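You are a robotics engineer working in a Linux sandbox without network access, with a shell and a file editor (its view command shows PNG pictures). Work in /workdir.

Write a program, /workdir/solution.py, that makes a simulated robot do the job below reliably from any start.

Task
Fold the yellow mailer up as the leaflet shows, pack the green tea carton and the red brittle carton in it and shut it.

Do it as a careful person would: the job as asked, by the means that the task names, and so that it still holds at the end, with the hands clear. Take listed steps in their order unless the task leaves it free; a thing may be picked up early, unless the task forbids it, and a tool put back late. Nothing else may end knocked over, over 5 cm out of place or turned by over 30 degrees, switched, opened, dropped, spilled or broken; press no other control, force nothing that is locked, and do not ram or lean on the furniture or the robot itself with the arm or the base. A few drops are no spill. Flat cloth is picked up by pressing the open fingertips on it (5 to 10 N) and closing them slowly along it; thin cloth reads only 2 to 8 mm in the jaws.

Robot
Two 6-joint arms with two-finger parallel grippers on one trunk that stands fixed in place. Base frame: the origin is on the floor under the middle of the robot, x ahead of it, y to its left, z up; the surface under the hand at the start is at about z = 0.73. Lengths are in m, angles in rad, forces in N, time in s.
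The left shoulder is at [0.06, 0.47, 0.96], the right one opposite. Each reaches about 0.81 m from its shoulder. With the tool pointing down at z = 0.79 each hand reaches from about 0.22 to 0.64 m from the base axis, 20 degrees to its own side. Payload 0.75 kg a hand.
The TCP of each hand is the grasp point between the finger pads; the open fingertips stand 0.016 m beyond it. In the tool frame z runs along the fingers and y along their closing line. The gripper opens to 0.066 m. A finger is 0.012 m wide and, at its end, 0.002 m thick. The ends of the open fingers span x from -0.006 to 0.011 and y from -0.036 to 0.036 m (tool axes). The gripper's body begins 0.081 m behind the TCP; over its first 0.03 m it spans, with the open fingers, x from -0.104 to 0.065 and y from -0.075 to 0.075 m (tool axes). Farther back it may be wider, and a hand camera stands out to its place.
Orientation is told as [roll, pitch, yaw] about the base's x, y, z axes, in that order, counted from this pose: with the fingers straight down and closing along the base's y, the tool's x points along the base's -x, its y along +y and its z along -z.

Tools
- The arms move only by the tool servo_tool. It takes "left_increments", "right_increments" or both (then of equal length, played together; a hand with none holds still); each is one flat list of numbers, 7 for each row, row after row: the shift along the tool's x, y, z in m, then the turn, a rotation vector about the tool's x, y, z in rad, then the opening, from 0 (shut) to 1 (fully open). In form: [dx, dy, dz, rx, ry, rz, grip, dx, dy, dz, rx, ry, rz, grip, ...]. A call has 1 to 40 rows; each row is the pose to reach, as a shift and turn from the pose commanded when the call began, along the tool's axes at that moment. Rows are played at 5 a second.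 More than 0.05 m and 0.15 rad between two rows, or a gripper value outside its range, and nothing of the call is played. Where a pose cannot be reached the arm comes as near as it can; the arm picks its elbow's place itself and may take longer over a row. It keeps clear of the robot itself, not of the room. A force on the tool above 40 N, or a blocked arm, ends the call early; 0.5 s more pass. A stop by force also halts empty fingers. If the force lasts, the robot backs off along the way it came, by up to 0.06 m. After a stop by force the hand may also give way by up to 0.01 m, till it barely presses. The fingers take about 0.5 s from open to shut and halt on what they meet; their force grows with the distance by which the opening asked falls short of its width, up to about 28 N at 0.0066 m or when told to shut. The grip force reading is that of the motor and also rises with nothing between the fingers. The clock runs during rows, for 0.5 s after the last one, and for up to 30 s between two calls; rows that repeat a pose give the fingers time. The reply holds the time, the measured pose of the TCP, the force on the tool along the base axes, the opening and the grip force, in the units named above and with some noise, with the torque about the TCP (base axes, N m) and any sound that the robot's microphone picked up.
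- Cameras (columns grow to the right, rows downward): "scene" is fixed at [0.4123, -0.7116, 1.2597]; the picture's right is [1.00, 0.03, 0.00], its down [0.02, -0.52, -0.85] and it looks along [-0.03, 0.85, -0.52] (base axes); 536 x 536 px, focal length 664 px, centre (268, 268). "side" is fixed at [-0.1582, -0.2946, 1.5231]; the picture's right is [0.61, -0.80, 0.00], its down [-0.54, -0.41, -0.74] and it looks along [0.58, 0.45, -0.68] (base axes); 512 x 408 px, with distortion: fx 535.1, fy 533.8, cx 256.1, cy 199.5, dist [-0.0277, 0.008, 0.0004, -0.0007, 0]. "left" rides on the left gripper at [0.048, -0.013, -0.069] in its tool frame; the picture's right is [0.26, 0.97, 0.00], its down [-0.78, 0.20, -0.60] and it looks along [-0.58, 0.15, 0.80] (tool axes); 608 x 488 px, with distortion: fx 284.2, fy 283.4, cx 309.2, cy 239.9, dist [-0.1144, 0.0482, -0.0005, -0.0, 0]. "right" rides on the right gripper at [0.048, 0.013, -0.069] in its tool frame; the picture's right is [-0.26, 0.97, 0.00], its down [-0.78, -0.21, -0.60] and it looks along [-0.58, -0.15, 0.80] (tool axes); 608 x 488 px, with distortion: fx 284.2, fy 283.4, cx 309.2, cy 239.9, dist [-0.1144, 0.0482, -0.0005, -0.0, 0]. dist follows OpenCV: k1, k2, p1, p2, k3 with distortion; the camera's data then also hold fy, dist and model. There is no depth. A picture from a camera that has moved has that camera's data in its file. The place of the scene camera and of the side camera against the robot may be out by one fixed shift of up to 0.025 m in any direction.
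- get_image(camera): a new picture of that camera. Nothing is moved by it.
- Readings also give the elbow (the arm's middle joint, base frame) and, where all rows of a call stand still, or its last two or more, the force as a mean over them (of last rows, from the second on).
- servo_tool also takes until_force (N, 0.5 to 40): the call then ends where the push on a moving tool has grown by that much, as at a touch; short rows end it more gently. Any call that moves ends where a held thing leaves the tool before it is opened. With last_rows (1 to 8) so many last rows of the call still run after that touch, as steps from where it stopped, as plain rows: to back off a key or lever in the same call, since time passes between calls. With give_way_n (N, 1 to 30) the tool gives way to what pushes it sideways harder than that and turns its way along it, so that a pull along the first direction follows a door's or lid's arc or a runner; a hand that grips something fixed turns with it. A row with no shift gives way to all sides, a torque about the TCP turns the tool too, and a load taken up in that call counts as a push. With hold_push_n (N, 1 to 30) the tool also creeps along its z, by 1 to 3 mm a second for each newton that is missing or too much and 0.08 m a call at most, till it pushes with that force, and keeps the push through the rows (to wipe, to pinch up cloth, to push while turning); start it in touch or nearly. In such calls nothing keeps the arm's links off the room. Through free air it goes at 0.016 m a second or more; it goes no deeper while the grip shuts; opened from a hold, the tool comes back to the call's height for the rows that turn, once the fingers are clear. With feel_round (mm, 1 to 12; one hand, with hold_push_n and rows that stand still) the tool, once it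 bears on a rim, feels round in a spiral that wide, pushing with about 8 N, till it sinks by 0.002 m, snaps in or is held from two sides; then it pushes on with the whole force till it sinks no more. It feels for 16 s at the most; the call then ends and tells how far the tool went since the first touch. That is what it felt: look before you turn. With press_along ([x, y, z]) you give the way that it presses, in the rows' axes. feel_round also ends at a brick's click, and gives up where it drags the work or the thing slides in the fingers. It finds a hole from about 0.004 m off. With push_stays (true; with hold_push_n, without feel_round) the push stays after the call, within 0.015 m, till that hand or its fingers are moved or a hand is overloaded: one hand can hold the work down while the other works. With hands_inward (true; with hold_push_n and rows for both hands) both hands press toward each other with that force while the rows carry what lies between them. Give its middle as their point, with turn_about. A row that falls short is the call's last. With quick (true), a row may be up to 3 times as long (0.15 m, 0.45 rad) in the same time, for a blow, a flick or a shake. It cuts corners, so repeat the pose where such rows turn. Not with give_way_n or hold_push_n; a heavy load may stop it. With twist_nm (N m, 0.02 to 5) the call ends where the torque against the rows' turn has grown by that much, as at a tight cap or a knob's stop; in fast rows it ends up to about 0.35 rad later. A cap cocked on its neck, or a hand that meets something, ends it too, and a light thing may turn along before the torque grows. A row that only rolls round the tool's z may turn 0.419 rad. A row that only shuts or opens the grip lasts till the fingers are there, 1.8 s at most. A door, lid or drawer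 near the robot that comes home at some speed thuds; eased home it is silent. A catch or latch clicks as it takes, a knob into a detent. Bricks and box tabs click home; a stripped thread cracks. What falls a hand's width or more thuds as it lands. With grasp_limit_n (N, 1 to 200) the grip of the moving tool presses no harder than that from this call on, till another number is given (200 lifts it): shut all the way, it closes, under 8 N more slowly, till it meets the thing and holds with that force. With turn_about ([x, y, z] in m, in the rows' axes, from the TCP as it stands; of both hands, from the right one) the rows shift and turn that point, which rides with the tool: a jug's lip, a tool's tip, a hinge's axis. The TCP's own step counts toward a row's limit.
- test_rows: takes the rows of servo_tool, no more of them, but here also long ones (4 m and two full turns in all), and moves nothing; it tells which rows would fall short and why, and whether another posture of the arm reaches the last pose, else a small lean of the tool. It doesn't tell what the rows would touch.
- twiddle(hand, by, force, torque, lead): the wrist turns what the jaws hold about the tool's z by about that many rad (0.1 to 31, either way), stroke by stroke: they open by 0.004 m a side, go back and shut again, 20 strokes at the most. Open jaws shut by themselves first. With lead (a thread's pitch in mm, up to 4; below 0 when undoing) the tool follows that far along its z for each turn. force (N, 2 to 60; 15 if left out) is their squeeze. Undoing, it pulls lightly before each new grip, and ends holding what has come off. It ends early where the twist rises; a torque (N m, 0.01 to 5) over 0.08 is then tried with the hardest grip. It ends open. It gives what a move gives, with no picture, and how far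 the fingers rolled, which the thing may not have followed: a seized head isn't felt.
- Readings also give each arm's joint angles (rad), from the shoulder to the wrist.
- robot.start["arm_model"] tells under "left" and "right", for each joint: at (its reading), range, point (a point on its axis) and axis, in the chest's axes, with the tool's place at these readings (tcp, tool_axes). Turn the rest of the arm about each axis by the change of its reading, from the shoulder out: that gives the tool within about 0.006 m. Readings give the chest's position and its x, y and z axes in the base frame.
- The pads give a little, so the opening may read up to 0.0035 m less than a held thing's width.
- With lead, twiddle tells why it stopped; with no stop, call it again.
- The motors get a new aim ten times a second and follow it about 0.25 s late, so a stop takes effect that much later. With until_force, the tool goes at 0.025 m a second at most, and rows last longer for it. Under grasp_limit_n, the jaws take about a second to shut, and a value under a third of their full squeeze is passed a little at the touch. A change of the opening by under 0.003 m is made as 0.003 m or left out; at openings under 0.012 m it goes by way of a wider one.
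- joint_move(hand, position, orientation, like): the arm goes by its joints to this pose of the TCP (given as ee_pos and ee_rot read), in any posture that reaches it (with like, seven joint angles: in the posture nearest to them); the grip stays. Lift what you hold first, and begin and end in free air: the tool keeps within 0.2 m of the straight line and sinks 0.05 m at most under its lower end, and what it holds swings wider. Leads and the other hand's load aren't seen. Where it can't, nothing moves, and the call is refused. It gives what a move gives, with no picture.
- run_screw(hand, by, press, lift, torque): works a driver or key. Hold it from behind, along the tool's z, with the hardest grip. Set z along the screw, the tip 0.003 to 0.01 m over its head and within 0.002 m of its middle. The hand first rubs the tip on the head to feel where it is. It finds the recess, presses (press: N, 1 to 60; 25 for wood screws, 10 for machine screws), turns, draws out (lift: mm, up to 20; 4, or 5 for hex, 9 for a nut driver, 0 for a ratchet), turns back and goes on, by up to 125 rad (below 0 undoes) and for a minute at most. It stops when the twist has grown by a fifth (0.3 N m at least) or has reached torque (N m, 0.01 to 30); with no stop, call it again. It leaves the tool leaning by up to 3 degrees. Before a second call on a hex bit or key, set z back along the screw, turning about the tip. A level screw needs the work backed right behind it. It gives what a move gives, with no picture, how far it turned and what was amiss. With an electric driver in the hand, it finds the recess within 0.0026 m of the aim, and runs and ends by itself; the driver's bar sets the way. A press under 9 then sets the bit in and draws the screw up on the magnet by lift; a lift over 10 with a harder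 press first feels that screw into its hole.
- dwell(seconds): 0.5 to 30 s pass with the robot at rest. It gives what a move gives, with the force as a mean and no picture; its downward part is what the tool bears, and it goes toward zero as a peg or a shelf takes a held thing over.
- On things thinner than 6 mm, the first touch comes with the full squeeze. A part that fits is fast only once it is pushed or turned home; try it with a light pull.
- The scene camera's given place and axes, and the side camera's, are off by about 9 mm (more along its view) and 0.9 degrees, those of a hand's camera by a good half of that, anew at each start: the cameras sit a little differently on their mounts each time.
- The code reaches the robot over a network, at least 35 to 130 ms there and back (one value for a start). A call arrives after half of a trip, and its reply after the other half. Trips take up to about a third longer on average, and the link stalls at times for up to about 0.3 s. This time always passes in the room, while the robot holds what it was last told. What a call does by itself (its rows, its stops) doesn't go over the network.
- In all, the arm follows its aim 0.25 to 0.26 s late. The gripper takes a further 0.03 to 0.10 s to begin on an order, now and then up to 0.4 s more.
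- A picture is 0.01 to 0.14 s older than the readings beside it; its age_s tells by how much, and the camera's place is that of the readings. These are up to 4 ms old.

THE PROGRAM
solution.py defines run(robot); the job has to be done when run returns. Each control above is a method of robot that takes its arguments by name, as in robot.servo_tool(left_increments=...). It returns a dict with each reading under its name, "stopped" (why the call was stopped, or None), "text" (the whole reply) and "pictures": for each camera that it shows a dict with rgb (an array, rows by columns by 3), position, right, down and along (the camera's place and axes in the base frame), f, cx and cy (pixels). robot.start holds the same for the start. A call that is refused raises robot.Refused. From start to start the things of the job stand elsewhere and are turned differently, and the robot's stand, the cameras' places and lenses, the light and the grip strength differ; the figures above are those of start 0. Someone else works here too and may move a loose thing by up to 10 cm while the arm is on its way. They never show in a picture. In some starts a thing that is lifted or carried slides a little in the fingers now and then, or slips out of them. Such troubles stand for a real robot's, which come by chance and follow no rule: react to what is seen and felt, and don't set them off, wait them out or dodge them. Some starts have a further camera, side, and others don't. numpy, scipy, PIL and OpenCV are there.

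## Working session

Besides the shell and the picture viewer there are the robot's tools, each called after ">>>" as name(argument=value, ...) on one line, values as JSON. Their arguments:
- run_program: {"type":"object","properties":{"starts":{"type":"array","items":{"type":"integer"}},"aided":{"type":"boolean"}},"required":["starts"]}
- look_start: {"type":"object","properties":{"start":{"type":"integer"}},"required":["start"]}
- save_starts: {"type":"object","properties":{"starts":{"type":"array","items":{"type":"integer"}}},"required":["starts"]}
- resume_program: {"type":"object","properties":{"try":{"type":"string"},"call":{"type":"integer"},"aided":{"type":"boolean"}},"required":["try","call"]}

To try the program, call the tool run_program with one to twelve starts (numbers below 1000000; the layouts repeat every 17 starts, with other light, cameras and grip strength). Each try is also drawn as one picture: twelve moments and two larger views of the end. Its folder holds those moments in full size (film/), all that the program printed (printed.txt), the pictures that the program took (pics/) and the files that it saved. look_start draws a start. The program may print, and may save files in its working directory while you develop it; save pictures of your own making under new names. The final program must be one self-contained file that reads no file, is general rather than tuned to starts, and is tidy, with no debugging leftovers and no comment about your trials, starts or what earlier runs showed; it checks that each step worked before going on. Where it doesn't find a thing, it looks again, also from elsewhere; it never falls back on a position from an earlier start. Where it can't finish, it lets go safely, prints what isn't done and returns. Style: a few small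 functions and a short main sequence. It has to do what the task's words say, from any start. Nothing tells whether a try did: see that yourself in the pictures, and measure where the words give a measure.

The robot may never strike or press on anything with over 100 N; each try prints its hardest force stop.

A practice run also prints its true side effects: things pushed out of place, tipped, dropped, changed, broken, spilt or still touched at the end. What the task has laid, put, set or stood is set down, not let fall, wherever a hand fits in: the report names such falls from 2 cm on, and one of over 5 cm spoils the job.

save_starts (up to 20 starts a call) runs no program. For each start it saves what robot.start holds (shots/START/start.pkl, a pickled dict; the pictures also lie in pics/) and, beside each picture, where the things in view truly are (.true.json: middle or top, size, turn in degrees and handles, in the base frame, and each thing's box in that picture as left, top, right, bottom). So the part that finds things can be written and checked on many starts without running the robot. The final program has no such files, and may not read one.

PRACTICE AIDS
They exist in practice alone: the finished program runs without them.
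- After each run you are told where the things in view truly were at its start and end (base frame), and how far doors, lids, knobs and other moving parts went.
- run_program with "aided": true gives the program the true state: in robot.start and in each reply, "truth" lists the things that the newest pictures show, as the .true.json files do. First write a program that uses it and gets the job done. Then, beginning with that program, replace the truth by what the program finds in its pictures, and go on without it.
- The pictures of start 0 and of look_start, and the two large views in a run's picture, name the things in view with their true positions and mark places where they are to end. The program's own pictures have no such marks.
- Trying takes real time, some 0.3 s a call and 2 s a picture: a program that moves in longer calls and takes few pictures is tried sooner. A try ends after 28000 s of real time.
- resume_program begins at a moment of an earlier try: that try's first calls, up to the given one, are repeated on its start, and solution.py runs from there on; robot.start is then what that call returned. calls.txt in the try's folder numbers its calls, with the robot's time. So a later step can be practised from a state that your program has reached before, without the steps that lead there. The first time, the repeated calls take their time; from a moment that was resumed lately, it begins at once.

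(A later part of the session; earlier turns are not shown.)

```bash
cd /workdir && cat p/f_fold.py p/g_pack.py
```

```text
# ---------------------------------------------------------------- folding

UP = np.array([0., 0., 1.])
LIGHT, GENTLE, FIRM = ({'grasp_limit_n': force} for force in (4, 7, 200))


def swung(panel, point, angles):
    """Where a point of the flat blank (mm) lies in the mailer's frame at these crease angles."""
    return apply(panel_frames(np.eye(4), angles)[panel], np.array(point) / 1000) * 1000


def away(cell, side, distance=0.06):
    """Keys that ease a hand's push and draw it straight back along its fingers."""
    arm = cell.arms[side]
    here = arm.forward(arm.goal)
    return [Key(here @ pose((0, 0, -back)), arm.grip, np.zeros(3), 0.03) for back in (0, distance)]


def shifted(cell, side, shift, step=30):
    """A key that shifts a hand (mm, along the base axes) and eases its push."""
    arm = cell.arms[side]
    return Key(pose(np.array(shift) / 1000) @ arm.forward(arm.goal), arm.grip, np.zeros(3), step / 1000)


def press(cell, side, x, y, toward, lean, spin, grip=0., force=22):
    """Keys that hold the blank down with the fingertips."""
    def at(height, **more):
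        return key(side, cell.place, (x, y + (height - BOARD) * np.tan(np.radians(lean)) / 2, height), toward, lean, spin, grip, **more)
    return [at(90, step=None), at(12, step=30), at(BOARD, step=5), at(BOARD, push=-UP * force)]


def drag(cell, target):
    """Slides the blank over the table under the fingertips of both hands."""
    here = cell.place

    def tip(side, place, height):
        spots = [np.array([x, SIDES[side] * y, height]) / 1000 for x, y in ((0, 130), (85, 120), (185, 115))]
        return apply(place, next(spot for spot in spots if apply(here, spot)[0] > max(0.275, here[0, 3] - 0.045)))

    def at(side, place, height, push=(0, 0, 0), step=12):
        return key(side, pose(tip(side, place, height)), (0, 0, 0), -90, 25 if side == 'left' else 42, 180, push=push, step=step)
    cell.move(**{side: [at(side, here, 90, step=None)] for side in SIDES})
    ways = {side: [at(side, here, 14, step=38), at(side, here, BOARD, step=4), at(side, here, BOARD, -UP * 7)] for side in SIDES}
    for side, way in ways.items():
        shift = (tip(side, target, 0) - tip(side, here, 0)) * (1, SIDES[side], 1)
        pull = 2.5 * shift / max(np.linalg.norm(shift), 0.01) - UP * 7
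        for part in np.linspace(0, 1, 13)[1:]:
            change = part * gap(target, here)
            way.append(at(side, pose(here[:3, 3] + change[:3], exp(change[3:]) @ here[:3, :3]), BOARD, pull, 30))
        way += [way[-1], at(side, target, BOARD, -UP * 4), at(side, target, BOARD), at(side, target, 90, step=30)]
    cell.move(**ways)
    cell.place = target
    survey(cell, 'left')


def pry(cell, flap, edge, toward, force, angle=48):
    """Bends a flat flap up by pushing on its cut edge with one left fingertip, along the flap."""
    out = -np.array([np.cos(np.radians(toward)), np.sin(np.radians(toward)), 0])
    edge = np.array([*edge, 0.])
    length = (edge - (*PANELS[flap].hinge, 0)) @ out
    hinge = edge - length * out

    def at(tip, push=(0, 0, 0), step=5, lean=4):
        return key('left', cell.place, tip, toward, lean, 180, 1, 1, push, step)

    def arc(degrees, share=1., beyond=1):
        along = out * np.cos(np.radians(degrees)) + UP * np.sin(np.radians(degrees))
        return at(hinge + along * (length + beyond), -along * force * share, 5 if beyond == 1 else 15, np.interp(degrees, (0, 50), (4, 12)))
    cell.move(left=[at(edge + out * 12 + UP * 70, step=None)])
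    survey(cell, 'left')
    way = [at(edge + out * 12 + UP * 4, step=20), at(edge + out * 5, step=3), at(edge + out, -out * 2 - UP, 2), at(edge + out, -out * force - UP)]
    cell.move(left=way + [arc(degrees) for degrees in range(0, angle + 1, 4)]); say(cell, 'pried', 'left')
    cell.move(left=[arc(angle, 0.5), arc(angle, 0), arc(angle, 0, 30)])
    survey(cell, 'left', flap)


def push_front_wall(cell, angle, wait):
    slope = np.array([np.sin(np.radians(16.5)), 0, -np.cos(np.radians(16.5))])

    def at(wall, shift=(0, 0, 0), force=0., step=12):
        hinge, along = np.array([-56.5, -15, 1]), np.array([-np.cos(np.radians(wall)), 0, np.sin(np.radians(wall))])
        tip = hinge + along * 64.5 + np.interp(wall, (50, 74), (9, 17)) * (slope if wall < 74 else -along) + shift
        frame = cell.place @ pose(tip / 1000) @ about((-1, 0, 0), np.interp(wall, (60, 110), (0, 15)))
        return key('left', frame, (0, 0, 0), 0, 12, 180, 1, 1, -along * force, step)
    now = cell.angles['front wall']
    way = [at(now, (-14, 0, 30), step=20), at(now, (-12, 0, 0)), at(now, step=4)]
    way += [at(wall, force=np.interp(wall, (40, 60), (3, 0)), step=7) for wall in np.linspace(now, 74, 9)]
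    way += [at(wall) for wall in np.linspace(74, angle, 7)[1:]] + [at(angle)] * 5 * wait
    cell.move(left=way); say(cell, 'over', 'left')
    cell.move(left=[at(wall, step=20) for wall in np.linspace(angle, 74, 5)] + [at(74, (-5, 0, 55), step=25)])


def swing_lid(cell, angle, wait):
    def at(wall, y, lean, z=0., lid=None, step=14):
        angles = {'back wall': wall, 'lid': min(10, wall / 4) if lid is None else lid}
        frame = cell.place @ pose(swung('lid', (160, y, z), angles) / 1000) @ about((0, -1, 0), min(1.2 * wall, 78))
        return key('left', frame, (0, 0, 0), -95, lean, 180, 1, 1, step=step)
    way = [at(0, 175, 55, 50, step=None), at(0, 152, 55, 3), at(0, 104, 55, 2.5, step=8), at(10, 92, 62, step=8), at(22, 80, 74), at(38, 70, 86)]
    way += [at(wall, 70, 88) for wall in np.linspace(38, angle, 8)[1:]] + [at(angle, 70, 88)] * 5 * wait
    cell.move(left=way); say(cell, 'swung', 'left')
    way = [at(wall, 70, 88, -10, 0, 25) for wall in np.linspace(angle, angle / 2, 4)]
    cell.move(left=way + [at(angle / 2, 175, 88, -15, 0, step=30)])


def behind_lid(cell, wall, gap=2., y=68, step=14):
    """A key with the shut left fingers behind the back wall."""
    tip = swung('back wall', (np.interp(wall, (90, 130), (144, 112)), y, -gap), {'back wall': wall})
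    toward, lean = np.interp(wall, (60, 100), (-100, -117)), np.interp(wall, (100, 160), (82, 48))
    return key('left', cell.place, tip, toward, lean, -108, step=step)


def beside(cell, side, spin=180):
    return key(side, cell.place, (0, 180, 130), -90, 40, spin, step=None)


def reach_behind_lid(cell):
    now = cell.angles['back wall']
    return [beside(cell, 'left', -140), behind_lid(cell, now + 10, 30, 200, step=None),
            behind_lid(cell, now, 18, 170, step=30), behind_lid(cell, now, 14, step=20)]


def crease_front_wall(cell, tilt, twist):
    """Holds the flat front wall down and lifts the rest by the left wing, so that the wall's crease takes a set.

    The wing, which was bent to get under the lid, is bent back meanwhile.
    """
    def at(tilt, wing, grip=0., y=100, step=14):
        frames = panel_frames(about((0, -1, 0), tilt, (*PANELS['front wall'].hinge, 0)), {**cell.angles, 'left lid wing': wing})
        return key('left', cell.place @ frames['left lid wing'], (178, y, BOARD / 2), -97, 90, 180, grip, step=step)
    now = cell.angles['left lid wing']
    cell.move(right=press(cell, 'right', -84, 60, -88, 45, -90, force=20))
    way = [beside(cell, 'left'), at(0, now, 1, 165, None), at(0, now, 1, step=20)] + [at(0, now, grip) for grip in (0.6, 0.3, 0, 0, 0)]
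    way += [at(part * tilt, now * (1 - part)) for part in np.linspace(0, 1, 8)[1:]] + [at(tilt, -twist / 2)] + [at(tilt, -twist)] * 8
    cell.move(left=way); say(cell, 'tilted', 'left')
    way = [at(part * tilt, 0, step=22) for part in np.linspace(1, 0, 5)] + [at(0, 0, grip) for grip in (0.4, 0.8, 0.8)]
    cell.move(left=way + [at(0, 0, 0.8, 165, 25), beside(cell, 'left')])
    cell.move(right=away(cell, 'right', 0.1))


def push_back_wall(cell, angle, wait):
    now = cell.angles['back wall']
    way = reach_behind_lid(cell) + [behind_lid(cell, wall) for wall in np.linspace(now, angle, 12)] + [behind_lid(cell, angle)] * 5 * wait
    cell.move(left=way); say(cell, 'over', 'left')
    way = [behind_lid(cell, wall, step=22) for wall in np.linspace(angle, angle / 2, 6)]
    cell.move(left=way + [behind_lid(cell, angle / 2, 12, 180, step=30), beside(cell, 'left')])


def pinch_front_wall(cell, side, height=0., grip=0., force=12., **more):
    return key(side, cell.place, (-56.5, 42, 42 + height), -90, 32, -90, grip, push=-UP * force, **more)


def take_front_wall(cell, side):
    return [pinch_front_wall(cell, side, 60, 0.7, 0, step=None), pinch_front_wall(cell, side, 0, 0.7, 0, step=20),
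            *[pinch_front_wall(cell, side, 0, grip, 0) for grip in (0.3, 0, 0, 0)], pinch_front_wall(cell, side)]


def leave_front_wall(cell, side):
    return [pinch_front_wall(cell, side, 0, grip, 0) for grip in (0, 0.3, 0.6, 0.6)] + [pinch_front_wall(cell, side, 60, 0.6, 0, step=25)]


def pinch_back_wall(cell, side, wall, back=0., grip=0., force=0., **more):
    frame = cell.place @ about((0, -1, 0), wall - 90, (56.5, 0, BOARD / 2))
    held = key(side, frame, (56.5, 74, 49), -90, 68, -90, grip, push=-UP * force, **more)
    return held._replace(pose=held.pose @ pose((0, 0, -back / 1000)))


def take_back_wall(cell, side):
    """Keys that pinch the back wall past its flat ear and stand it upright."""
    now = cell.angles['back wall']
    way = [pinch_back_wall(cell, side, now, 85, 0.8, step=None), pinch_back_wall(cell, side, now, 0, 0.8, step=20)]
    way += [pinch_back_wall(cell, side, now, 0, grip) for grip in (0.4, 0, 0, 0)]
    return way + [pinch_back_wall(cell, side, wall) for wall in np.linspace(now, 87, 4)] + [pinch_back_wall(cell, side, 87, force=12)]


def leave_back_wall(cell, side):
    return [pinch_back_wall(cell, side, 86, 0, grip) for grip in (0, 0.3, 0.7, 0.7)] + [pinch_back_wall(cell, side, 86, 85, 0.7, step=25)]


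def push_ear(cell, side, end, angle, wait):
    wall, ear, sign = end + ' wall', f'left {end} ear', 1 if end == 'back' else -1
    height, lean, spin = (12, 53, 180) if end == 'back' else (22, 54, -110)

    def at(turn, z=0., step=10, shift=(0, 0, 0)):
        tip = swung(ear, (sign * (56.5 + height), 132, z), {wall: cell.angles[wall], ear: turn})
        return key(side, cell.place, tip + shift, -90 + sign * np.interp(turn, (60, 150), (0, 14 if end == 'back' else 5)), lean, spin, step=step)
    now = cell.angles[f'{side} {end} ear']
    way = [at(now, -18, None, (0, 60, 70)), at(now, -18, 30, (0, 25, 0)), at(now, -18, 15)]
    way += [at(turn, np.interp(turn, (0, 90, 150), (-6, -1, -4))) for turn in np.linspace(now, angle, 11)[1:]]
    cell.move(**{side: way + way[-1:] * 5 * wait}); say(cell, 'ear over', side)
    way = [at(turn, -3, 18) for turn in np.linspace(angle, angle / 2, 5)]
    cell.move(**{side: way + [at(angle / 2, -3, 35, (0, 90, 60))]})


def chain_point(outer, top, reach, z=0.):
    angles = {'left outer wall': outer, 'left wall top': top / 2, 'left inner wall': top / 2}
    return swung('left inner wall', (0, 165 + reach, z), angles)


def raise_side(cell, side, wait):
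    other, sign = OTHER[side], SIDES[side]

    def at(tip, step=14):
        return key(side, cell.place, tip + np.array([-12, 0, 0]), -90, 50, 180, 1, 1, step=step)

    def holding(degrees, aside, force=0):
        held = pinch_front_wall(cell, other, force=force)
        change = pose((0, -sign * aside / 1000, degrees / 1000)) @ about((sign, 0, 0), degrees, (0, -sign * 93, 0))
        return held._replace(pose=cell.place @ change @ inv(cell.place) @ held.pose, step=0.007)
    cell.move(**{other: [holding(0, 0), holding(6, 0), holding(6, 40)], side: [at((0, 208, 70), None)]})
    cell.move(**{side: [at((0, 208, 4)), at((0, 192, 4), 10)]}); say(cell, 'lifted', side)
    cell.move(**{other: [holding(6, 0), holding(0, 0), holding(0, 0, 12)]}); say(cell, 'down', side)
    way = [at(chain_point(outer, np.interp(outer, (0, 90), (10, 30)), 24)) for outer in np.linspace(0, 90, 10)]
    way += [at(chain_point(92, 45, 22))] * 5 * wait
    cell.move(**{side: way}); say(cell, 'up', side)
    rest = chain_point(45, 15, 22, -12)
    cell.move(**{side: [at(chain_point(70, 30, 22), 20), at(rest, 20), at(rest + (0, 75, 25), 25)]})


def roll_side(cell, side):
    """Rolls the raised side over the ears with one finger, backs it with the other and squeezes its tabs to the slots."""
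    def jaws(tip, grip=1., **more):
        frame = cell.place @ pose(np.array([2, SIDES[side] * tip[1], tip[2]]) / 1000) @ about((0, -1, 0), 26)
        return key(side, frame, (0, 0, 0), -90, 0, 180, grip, -1, **{'step': 9, **more})

    def astride(grip, z=12):
        return jaws((0, 95 - max(66 * grip, 5), z), grip)
    way = [jaws((0, 205, 130), step=None), jaws((0, 215, 55), step=25), jaws((0, 150, 68), step=14), jaws((0, 100, 82), step=12), jaws((0, 78, 88))]
    for turn in np.linspace(50, 158, 12):
        tip = chain_point(90, turn, np.interp(turn, (50, 90, 140, 158), (32, 50, 54, 61)), -1)
        way.append(jaws(tip, min(1, (np.interp(turn, (95, 125), (120, 97)) - tip[1]) / 66)))
    cell.move(**{side: way + [astride(grip) for grip in (0.42, 0.35, 0.28)]})
    clicks = cell.clicks
    for _ in range(3):
        cell.move(options=FIRM, **{side: [astride(grip) for grip in (0.2, 0.1, 0, 0, 0)]}); say(cell, 'squeeze', side)
        cell.move(options=LIGHT, **{side: [astride(0)] * 3}); say(cell, 'light', side)
        cell.move(**{side: [astride(0)._replace(push=-UP * force) for force in (8, 14, 20, 20, 10, 0)]}); say(cell, 'slid', side)
        if cell.clicks > clicks:
            break
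    cell.move(options=FIRM, **{side: [astride(grip) for grip in (0.25, 0.4, 0.4)] + [astride(0.4, 85)._replace(step=0.02)]}); say(cell, 'out', side)
    way = [jaws((0, 86, 82), 0)] * 3 + [jaws((0, 86, 67), 0, step=4)] + [jaws((0, 86, 67), 0, push=-UP * 20)] * 3
    cell.move(**{side: way + [jaws((0, 86, 67), 0), jaws((0, 86, 125), 0, step=20)]}); say(cell, 'seated', side)


def bring(cell, target):
    """Drags the blank until it lies at the target."""
    for _ in range(4):
        drag(cell, target)
        miss = np.abs(gap(cell.place, target))
        if miss[:2].max() < 0.008 and miss[5] < 0.05:
            return
    raise Trouble('the mailer does not slide into place')


def slide_box(cell, side, target):
    """Slides the box, which the hand holds by its front wall, to the target."""
    ease = pinch_front_wall(cell, side, force=0)
    cell.place = target
    cell.move(**{side: [ease, pinch_front_wall(cell, side, force=0)]})


# ---------------------------------------------------------------- the cartons

HAND = np.array([(x, y, 16 - height) for x, half, height in ((28, 75, 97), (-28, 75, 97), (65, 25, 85), (-112, 22, 115), (-112, 22, 155))
                 for y in (half, -half)]) / 1000
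PARKING = {'right': on_table(0.56, -0.135, 0), 'left': on_table(0.42, 0.5, 0)}
LOOKOUTS = {'right': ((0.42, -0.15), (0.3, -0.08), (0.52, -0.05)), 'left': ((0.4, 0.45), (0.3, 0.5), (0.5, 0.3))}
HALF_TURN = about((0, 0, 1), 180)


def room_for(hand):
    """How far the hand's body stays from the robot's own front and from the things to the right."""
    points = apply(hand.pose, HAND)
    above = np.maximum(points[:, 2] - TABLE - 0.1, 0) * 2
    return min(np.min(points[:, 0] - 0.16), np.min(0.64 - points[:, 0]), np.min(points[:, 1] + 0.25 + above), 0.05)


def locate(cell, carton):
    """Where a carton lies on the table; the hand goes looking for it where no camera shows it."""
    side = carton.side
    for spot in (None, *LOOKOUTS[side]):
        if spot:
            cell.move(**{side: [key(side, pose((*spot, TABLE)), (0, 0, 170), -10, 20, 180, 1, step=None)]})
        place = find_carton([cell.view(camera) for camera in (side, *cell.fixed)], carton)
        if place is not None:
            return place
    raise Trouble(f'the {carton.name} is not in sight')


def hold_on(carton, place, height=0., grip=0., **more):
    """A key with the fingers across the carton, leaning along it."""
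    return key(carton.side, place, (0, 0, 7 + height), 0, 14 if carton.side == 'right' else 0, -90, grip, **more)


def best_grasp(cell, carton, place, targets):
    """Chooses how the hand is turned on the carton, and which way round to put it down."""
    arm = cell.arms[carton.side]
    for tilts in ((0,), (9, -9), (16, -16)):
        found = []
        for end, tilt, target in product((np.eye(4), HALF_TURN), tilts, targets):
            turn = end @ about((1, 0, 0), tilt, (0, 0, 7))
            keys = [hold_on(carton, place @ turn, 100, step=None), hold_on(carton, place @ turn, -5, step=40),
                    hold_on(carton, target, 80, step=40), hold_on(carton, target, step=40)]
            with suppress(Trouble):
                found.append((room_for(keys[1]) - len(arm.route(keys)) * 1e-4, turn, target))
        if found:
            return max(found, key=lambda option: option[0])[1:]
    raise Trouble(f'the {carton.name} is out of reach')


def pick_up(cell, carton, targets):
    """Grasps a carton on the table. Gives the frame of the grasp and the target that suits it."""
    side, place, opened = carton.side, locate(cell, carton), (carton.size[1] + 0.017) / OPENING
    for _ in range(4):
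        turn, target = best_grasp(cell, carton, place, targets)
        cell.move(**{side: [hold_on(carton, place @ turn, 100, 1, step=None), hold_on(carton, place @ turn, 70, 1, step=25)]})
        seen = find_carton([cell.view(side)], carton)
        seen = locate(cell, carton) if seen is None else seen
        seen = seen if seen[:3, 0] @ place[:3, 0] > 0 else seen @ HALF_TURN
        change, place = np.abs(gap(seen, place)), seen
        if change[:2].max() < 0.02 and change[5] < 0.15:
            break
    place = place @ turn
    cell.move(**{side: [hold_on(carton, place, 25, opened, step=20), hold_on(carton, place, 0, opened, step=8)]})
    cell.move(options=GENTLE, **{side: [hold_on(carton, place)] * 7}); say(cell, 'gripped', side); sayc(cell, carton, place)
    if abs(cell.arms[side].width - carton.size[1] + 0.001) > 0.005:
        raise Trouble(f'the {carton.name} is not in the fingers')
    return place, target


def carry(cell, carton, place, target, over=()):
    """Carries the held carton to the target, low or by way of some places; sets it down and lets go."""
    side, opened = carton.side, (carton.size[1] + 0.007) / OPENING
    way = [hold_on(carton, place, 15, step=10)] + [hold_on(carton, pose(spot, target[:3, :3]), step=25) for spot in over]
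    cell.move(True, **{side: way + [hold_on(carton, target, 15, step=20)]})
    cell.move(True, **{side: [hold_on(carton, target, 6, step=8), hold_on(carton, target, step=4, push=-UP * 2)]}); say(cell, 'set', side)
    out = hold_on(carton, pose(over[-1], target[:3, :3]) if len(over) else target, 30 if len(over) else 100, opened, step=25)
    cell.move(options=FIRM, **{side: [hold_on(carton, target, 0, opened)] * 3 + [hold_on(carton, target, 20, opened, step=10), out]})
    sayc(cell, carton, target)


def in_the_way(carton, place):
    corners = carton_corners(carton, place)
    if carton.side == 'left':
        return corners[:, 1].min() < 0.39
    return corners[:, 0].min() < 0.49 or corners[:, 1].max() > -0.08


def park(cell, carton):
    """Puts a carton aside if it lies where the blank or the hands will pass."""
    if in_the_way(carton, locate(cell, carton)):
        spot = PARKING[carton.side]
        carry(cell, carton, *pick_up(cell, carton, [spot, spot @ HALF_TURN]))


def pack(cell, carton, level):
    spot, sign = cell.place @ pose((-0.007, 0, level), exp((0, 0, np.pi / 2))), SIDES[carton.side]
    over = apply(cell.place, [(-0.02, sign * 0.175, 0.015), (-0.02, sign * 0.175, 0.085), (-0.018, 0, 0.085)])
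    carry(cell, carton, *pick_up(cell, carton, [spot] if carton.side == 'right' else [spot, spot @ HALF_TURN]), over)
    cell.move(**{carton.side: [shifted(cell, carton.side, (0, sign * 160, 0))]})
```

```bash
cd /workdir && cat p/dev.py p/x13.py p/x14.py p/x18.py && cat rep.py && cat mkp
```

```text
# ---- development helpers
import pickle, time, os
np.set_printoptions(precision=1, suppress=True, linewidth=200)
class Spy:
    "counts calls and logs pictures"
    def __init__(s, robot, n=0): s.r = robot; s.start = robot.start; s.Refused = robot.Refused; s.n = n; s.known = {}; s.pics = []; s.note(robot.start); s.t0 = time.time()
    def note(s, r):
        s.fresh = [t['name'] for t in r.get('truth', [])]
        for t in r.get('truth', []): s.known[t['name']] = t
    def __getattr__(s, k):
        def f(**kw):
            r = getattr(s.r, k)(**kw); s.n += 1; s.note(r)
            if k == 'get_image': s.pics = (s.pics + [(kw['camera'], r['pictures'][kw['camera']])])[-4:]
            extra = [l for l in r['text'].split('\n') if l and not l.startswith(('t:', 'left_', 'right_', 'chest', 'left joints', 'right joints'))]
            if extra and k != 'get_image': print('TEXT', s.n, extra)
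            return r
        return f
def I(v): return ','.join(str(round(x)) for x in v)
def short(n): return ''.join(w[0] for w in n.split()).upper() if ' ' in n else n
def use_truth(cell, place=True):
    K = cell.robot.known; m = K['yellow mailer']
    if place: cell.place = on_table(*m['centre'][:2], m['yaw'] + 90)
    for n in CREASES:
        if 'yellow mailer ' + n in K: cell.angles[n] = K['yellow mailer ' + n]['now']
SAID = {}
def say(cell, label='', side=None):
    K = cell.robot.known; m = K.get('yellow mailer'); s = ''
    if side:
        a = cell.arms[side]; t = [.003, 0, .016]; p = apply(inv(cell.place) @ a.where(), t)*1000
        s = f"err {I(p - apply(inv(cell.place) @ a.forward(a.goal), t)*1000)} w{a.width*1000:.0f} F {I(cell.reply[side+'_contact_force'])}"
    ang = ' '.join(f"{short(n)}{'' if 'yellow mailer '+n in cell.robot.fresh else '?'} {K['yellow mailer '+n]['now']:.{int(abs(K['yellow mailer '+n]['now']) < 10)}f}" for n in CREASES if 'yellow mailer '+n in K and abs(K['yellow mailer '+n]['now'] - SAID.get(n, 0)) > 1.9 and not SAID.update({n: K['yellow mailer '+n]['now']}))
    print(cell.robot.n, f"t{cell.reply['t']:.0f}", label, s, m and f"| {I(np.array(m['centre'][:2])*1000)} {m['yaw']+90:.0f}{' tilt %.0f' % m['tilt'] if m['tilt'] > .5 else ''} |", ang, flush=True)
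def keep(cell, name):
    if 'dump' in dir(type(cell.robot.r)): return
    d = {k: v for k, v in cell.__dict__.items() if k not in ('robot', 'arms')}
    pickle.dump((d, {h: a.__dict__ for h, a in cell.arms.items()}, cell.robot.n, cell.robot.known), open(name + '.state', 'wb')); print('STATE', name, 'at call', cell.robot.n)
def back(robot, path):
    d, arms, n, known = pickle.load(open(path, 'rb')); cell = Cell.__new__(Cell); cell.__dict__.update(d); cell.arms = {}
    for h in arms: cell.arms[h] = Arm.__new__(Arm); cell.arms[h].__dict__.update(arms[h])
    cell.robot = Spy(robot, n); cell.robot.known = {**known, **cell.robot.known}
    return cell


def from_old(robot, path, n):
    d = pickle.load(open(path, 'rb')); st = pickle.load(open(f'/workdir/shots/{n}/start.pkl', 'rb'))
    class R: start = st
    cell = Cell(R); cell.robot = Spy(robot, d['n']); cell.reply = d['last']; cell.robot.note(d['last'])
    for h, a in cell.arms.items():
        a.read(d['last']); a.offsets = d['off'][h]; a.mount = d['mount'][h]; a.command = d['cmd'][h]; a.goal = a.solve(a.command, a.joints)[0] + a.offsets; a.grip = d['grip'][h]
    cell.place = d['M']; return cell
def peek(cell, *cams, label='peek'):
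    for c in cams: cell.robot.get_image(camera=c)
    say(cell, label)
def logged(cell, views, loose, found):
    K = cell.robot.known; m = K.get('yellow mailer'); T = {n: K['yellow mailer '+n]['now'] for n in CREASES if 'yellow mailer '+n in K}
    pics = [(c, {**p, 'rgb': cv2.imencode('.png', p['rgb'])[1]}) for c, p in cell.robot.pics[-len(views):]]
    pickle.dump(dict(pics=pics, frames=[v.frame for v in views], doubts=[v.doubt[[0, 3]] for v in views], place=cell.place, angles=cell.angles, loose=loose, truth=T, m=m, found=tuple(found[:5])), open('/tmp/survey.pkl' if 'dump' in dir(type(cell.robot.r)) else f'survey{cell.robot.n:03d}.pkl', 'wb'))
    ang = ' '.join(f"{short(n)} {a:.0f}" + (f"({T[n]:.0f})" if n in T and abs(T[n]-a) > 2.5 else '') for n, a in found.angles.items() if abs(T.get(n, a) - a) > 3.5 or abs(a - cell.angles[n]) > 3.5)
    p = np.r_[found.place[:2, 3]*1000, heading(found.place)]
    print(cell.robot.n, f'  SEE {found.score:.0f} {found.share:.2f}', I(p), 'moved', I(p - np.r_[cell.place[:2, 3]*1000, heading(cell.place)]), m and f"vs {I(p - np.r_[np.array(m['centre'][:2])*1000, m['yaw']+90])}", ang, flush=True)
def quiet():
    import sys
    if 'sim' not in sys.modules: sys.stdout = open('log.txt', 'w', buffering=1)
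def margin(cell, side, keys):
    "smallest joint margin along the keys, or None"
    arm = cell.arms[side]
    try: rows = arm.route([keys[0]._replace(step=None)] + keys[1:]); n = len(arm.route([keys[0]._replace(step=None)]))
    except Trouble: return None
    J = np.array([r[0] for r in rows[n-1:]]); m = np.minimum(J - arm.limits[0], arm.limits[1] - J).min(0)
    return f'{m.min():.2f}j{m.argmin()}'
def sayc(cell, carton, place):
    t = cell.robot.known.get(carton.name)
    print('    ', carton.name[:3], I(place[:3, 3]*1000), round(heading(place)), t and f"true {I(np.array(t['centre'])*1000)} {t['yaw']:.0f} tilt {t['tilt']:.0f}")
def contacts():
    import mujoco
    m, d = r.m, r.d; f = np.zeros(6); out = {}
    for i, (a, b) in enumerate(d.contact.geom):
        mujoco.mj_contactForce(m, d, i, f); k = m.geom(a).name + '/' + m.geom(b).name
        o = out.setdefault(k, [0, 0]); o[0] += f[0]; o[1] = o[1] + f[0]*apply(inv(cell.place), d.contact.pos[i])*1000
    print('   C', '; '.join(f"{'/'.join(short(n) if n in PANELS else n[:12] for n in k.split('/'))} {v[0]:.1f} @{I(v[1]/v[0])}" for k, v in out.items() if v[0] > .3 and not k.endswith('carton')))
def ghost(cell, side, k):
    "worst force that joint friction can feign at a pose, and joints"
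    arm = cell.arms[side]
    try: q = arm.posture(k.pose)
    except Trouble: return 'X'
    A = np.linalg.inv(arm.chain(q)[1].T)[:3] * STIFFNESS * PLAY
    return f"{max(np.linalg.norm(A @ s) for s in product((1, -1), repeat=6)):.0f}N[{I(q*57.3)}]"
def expect(cell, **angles):
    full = {short(n): n for n in CREASES}
    for k, v in angles.items(): cell.angles[full[k]] = v
def s_drag(cell, x=.38):
    cell.move(right=away(cell, 'right', .12))
    drag(cell, on_table(x, 0.12, 0))
def s_crease(cell):
    crease_front_wall(cell, 45, 25); expect(cell, LLW=0, FW=18)
    cell.move(left=[key('left', cell.place, (-120, 25, 100), 0, 4, 180, 1, 1, step=None)])
    survey(cell, 'left', 'front wall'); keep(cell, 'creased')
def s_front(cell):
    cell.move(right=press(cell, 'right', 28, 75, -95, 47, -90)); say(cell, 'hold', 'right')
    for angle in (156, 162):
        push_front_wall(cell, angle, 5); expect(cell, FW=86, LFE=-5, RFE=-5); survey(cell, 'left')
        if cell.angles['front wall'] >= 85: break
    keep(cell, 'front')
def s_back(cell):
    cell.move(right=away(cell, 'right', .12) + press(cell, 'right', 5, 170, -90, 45, -90, 1)); say(cell, 'hold', 'right')
    push_back_wall(cell, 156, 5); expect(cell, BW=86, LBE=-5, RBE=-5); survey(cell, 'left'); keep(cell, 'walls')
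def s_ears(cell, side):
    o = OTHER[side]; S = side[0].upper()
    if side == 'right': cell.move(right=leave_back_wall(cell, 'right') + [beside(cell, 'right')]); say(cell, 'let go')
    cell.move(**{o: away(cell, o, .1) + take_front_wall(cell, o)}); say(cell, 'pinch', o)
    for end in ('back', 'front'): push_ear(cell, side, end, 155 if end == 'back' else 158, 4); say(cell, end, side); 'hits' in globals() and hits()
    expect(cell, **{S+'FE': 88, S+'BE': 88}); survey(cell, side); keep(cell, side + '_ears')
def s_raise(cell, side):
    S = side[0].upper()
    raise_side(cell, side, 3); expect(cell, **{S+'OW': 48, S+'WT': 5, S+'IW': 5}); survey(cell, side); keep(cell, side + '_raised')
def s_roll(cell, side):
    S = side[0].upper()
    if side == 'left':
        cell.move(right=leave_front_wall(cell, 'right') + [beside(cell, 'right', -90)]); survey(cell, 'right', 'back wall')
        cell.move(right=take_back_wall(cell, 'right')); say(cell, 'back held', 'right'); H()
    roll_side(cell, side); expect(cell, **{S+'OW': 90, S+'WT': 90, S+'IW': 90}); survey(cell, side); keep(cell, side + '_done')
def s_open(cell):
    far = max(apply(cell.place, np.pad(np.array(panel.outline) / 1000, ((0, 0), (0, 1))))[:, 0].max() for panel in PANELS.values())
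    for c in CARTONS: park(cell, c)
    bring(cell, on_table(np.clip(far - 0.29, 0.31, 0.33), 0.12, 0))
    cell.move(right=press(cell, 'right', 180, 115, -60, 38, 90)); say(cell, 'hold', 'right')
    for force in (8, 11, 14):
        pry(cell, 'left lid wing', (187, 138), -90, force)
        if cell.angles['left lid wing'] > 8: break
    cell.move(right=away(cell, 'right') + press(cell, 'right', -22, 75, -80, 45, -90)); say(cell, 'hold', 'right')
    for _ in range(3):
        swing_lid(cell, 100, 4); survey(cell, 'left', 'back wall', 'left lid wing')
        if cell.angles['back wall'] > 25: break
    cell.move(right=away(cell, 'right', .12)); bring(cell, on_table(.385, 0.12, 0)); keep(cell, 'lid')
def s_pack(cell):
    cell.move(right=[key('right', cell.place, (0, 260, 170), -90, 30, 180, step=None)])
    slide_box(cell, 'left', on_table(.385, .04, 0)); cell.move(left=leave_front_wall(cell, 'left') + [beside(cell, 'left')]); survey(cell, 'left'); keep(cell, 'box')
    pack(cell, CARTONS[1], .0026); cell.move(left=[beside(cell, 'left')]); survey(cell, 'right'); pack(cell, CARTONS[0], .0216); cell.move(right=[beside(cell, 'right', -90)]); survey(cell, 'left'); keep(cell, 'packed')
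def H(): 'hits' in globals() and hits()
def H(): 'hits' in globals() and hits()
def go(cell):
    expect(cell, FW=0, LFE=0, RFE=0); cell.move(right=away(cell, 'right', .1))
    s_crease(cell); H(); s_front(cell); H(); s_back(cell); H()
    for side in SIDES: s_ears(cell, side); s_raise(cell, side); H(); s_roll(cell, side); H()
def run(robot):
    quiet(); go(back(robot, '/workdir/runs/033_start9/front.state'))
def true(cell, n): return cell.robot.known['yellow mailer ' + n]['now']
def s_pack(cell):
    cell.move(right=[key('right', cell.place, (0, 260, 170), -90, 30, 180, step=None)])
    carry(cell, CARTONS[0], *pick_up(cell, CARTONS[0], [on_table(.335, -.115, 90)])); H()
    slide_box(cell, 'left', on_table(.355, .06, 0)); cell.move(left=leave_front_wall(cell, 'left') + [beside(cell, 'left')]); survey(cell, 'left'); keep(cell, 'box'); H()
    pack(cell, CARTONS[1], .0026); cell.move(left=[beside(cell, 'left')]); survey(cell, 'left'); H(); pack(cell, CARTONS[0], .0216); H()
    survey(cell, 'right'); keep(cell, 'packed'); H()
def s_wings(cell):
    cell.move(right=take_lid(cell, 'right'), left=[key('left', cell.place, (50, 160, 260), -90, 35, -90, 1, step=None)]); say(cell, 'lid held', 'right'); H()
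    fold_tuck(cell); cell.move(left=[key('left', cell.place, (60, 190, 240), -90, 45, -90, 1, step=None)]); H()
    fold_wing(cell, 'left'); H()
    cell.move(right=leave_lid(cell, 'right')); H()
    fold_wing(cell, 'right'); H()
    cell.move(left=leave_wing(cell, 'left'), right=leave_wing(cell, 'right')); say(cell, 'wings free'); H()
    cell.move(left=[key('left', cell.place, (-20, 170, 240), -90, 35, -90, 1, step=None)])
    expect(cell, LLW=95, RLW=95, TF=50, lid=3); survey(cell, 'left'); keep(cell, 'wings')
def s_shut(cell, angle=116):
    use_truth(cell, False); lower_lid(cell, angle); H(); cell.robot.dwell(seconds=5); peek(cell, 'scene', 'side', 'left', 'right')
def go(cell):
    s_roll(cell, 'left')
    if not cell.clicks: return
    s_ears(cell, 'right'); s_raise(cell, 'right'); s_roll(cell, 'right')
    if cell.clicks < 3: return
    s_pack(cell); s_wings(cell); s_shut(cell)
def run(robot):
    quiet(); go(back(robot, '/workdir/runs/038_start9/left_raised.state'))
"replica harness: python3 rep.py experiment.py 'code'"
import sim, sys, glob
for f in sorted(glob.glob('/workdir/p/[a-w]_*.py')) + ['/workdir/p/dev.py', sys.argv[1]]: exec(compile(open(f).read(), f, 'exec'))
def new(n=9, **k):
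    global r, cell
    r = sim.Robot(n, **k); cell = Cell(Spy(r)); use_truth(cell); return cell
def save(name): pickle.dump((r.dump(), {h: a.__dict__ for h, a in cell.arms.items()}, {k: v for k, v in cell.__dict__.items() if k not in ('robot', 'arms')}), open(f'/workdir/v/{name}.rep', 'wb'))
def load(name, **k):
    new(place=(.38, .12, 0), **k); x, arms, d = pickle.load(open(f'/workdir/v/{name}.rep', 'rb')); r.load(x); cell.__dict__.update(d); cell.robot.note(r.start)
    for h in arms: cell.arms[h].__dict__.update(arms[h])
    return cell
def put(name, x, y, yaw, z=0):
    r.d.joint(name).qpos[:] = [x, y, .74+z, np.cos(np.radians(yaw/2)), 0, 0, np.sin(np.radians(yaw/2))]; r.d.joint(name).qvel[:] = 0
def parked(): put('red brittle carton', .56, -.13, 0); put('green tea carton', .4, .56, 0)
def setup(place=(.367, .09, 0), latch=(), **ang):
    new(place=place); r.d.joint('base').qpos[:] = r.m.qpos0[:7]; r.d.qvel[:] = 0; r.d.qpos[r.ci] = 0; r.rest[:] = 0; parked(); full = {short(n): n for n in CREASES}
    for h in latch:
        for n, a in (('outer wall', 90), ('wall top', 90), ('inner wall', 90), ('front ear', 90), ('back ear', 90)): ang.setdefault(short(h + ' ' + n), a)
        r.d.eq_active[r.m.equality(h + ' tab').id] = 1
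    for k, a in ang.items():
        i = r.names.index(full[k]); r.d.qpos[r.ci[i]] = np.radians(a); r.rest[:, i] = np.radians(a)
    r.step(.5); cell.robot.note(r.reply()); use_truth(cell); r.hits = {}
sheet = dict(n=250)
def hits(every=False):
    H = {}
    for k, v in r.hits.items():
        k = '/'.join(short(n) if n in PANELS else n.replace('left ', 'l.').replace('right ', 'r.').replace('finger-1', 'f').replace('finger1', 'f') for n in k.split('/')); H[k] = max(H.get(k, -99), v)
    if H: print("   HITS", ' '.join(f'{k} {v:.0f}' if v >= 0 else f'{k} ~{-v:.0f}mm' for k, v in H.items()))
    r.hits = {}
try: exec(sys.argv[2])
finally:
    if r.frames: r.sheet(**sheet)
    else: cv2.imwrite('/workdir/v/s.png', np.zeros((8, 8, 3), 'u1'))
    hits()
#!/bin/bash
cd /workdir; cat p/[a-w]_*.py p/dev.py "$@" > solution.py; python3 -m py_compile solution.py; date
```

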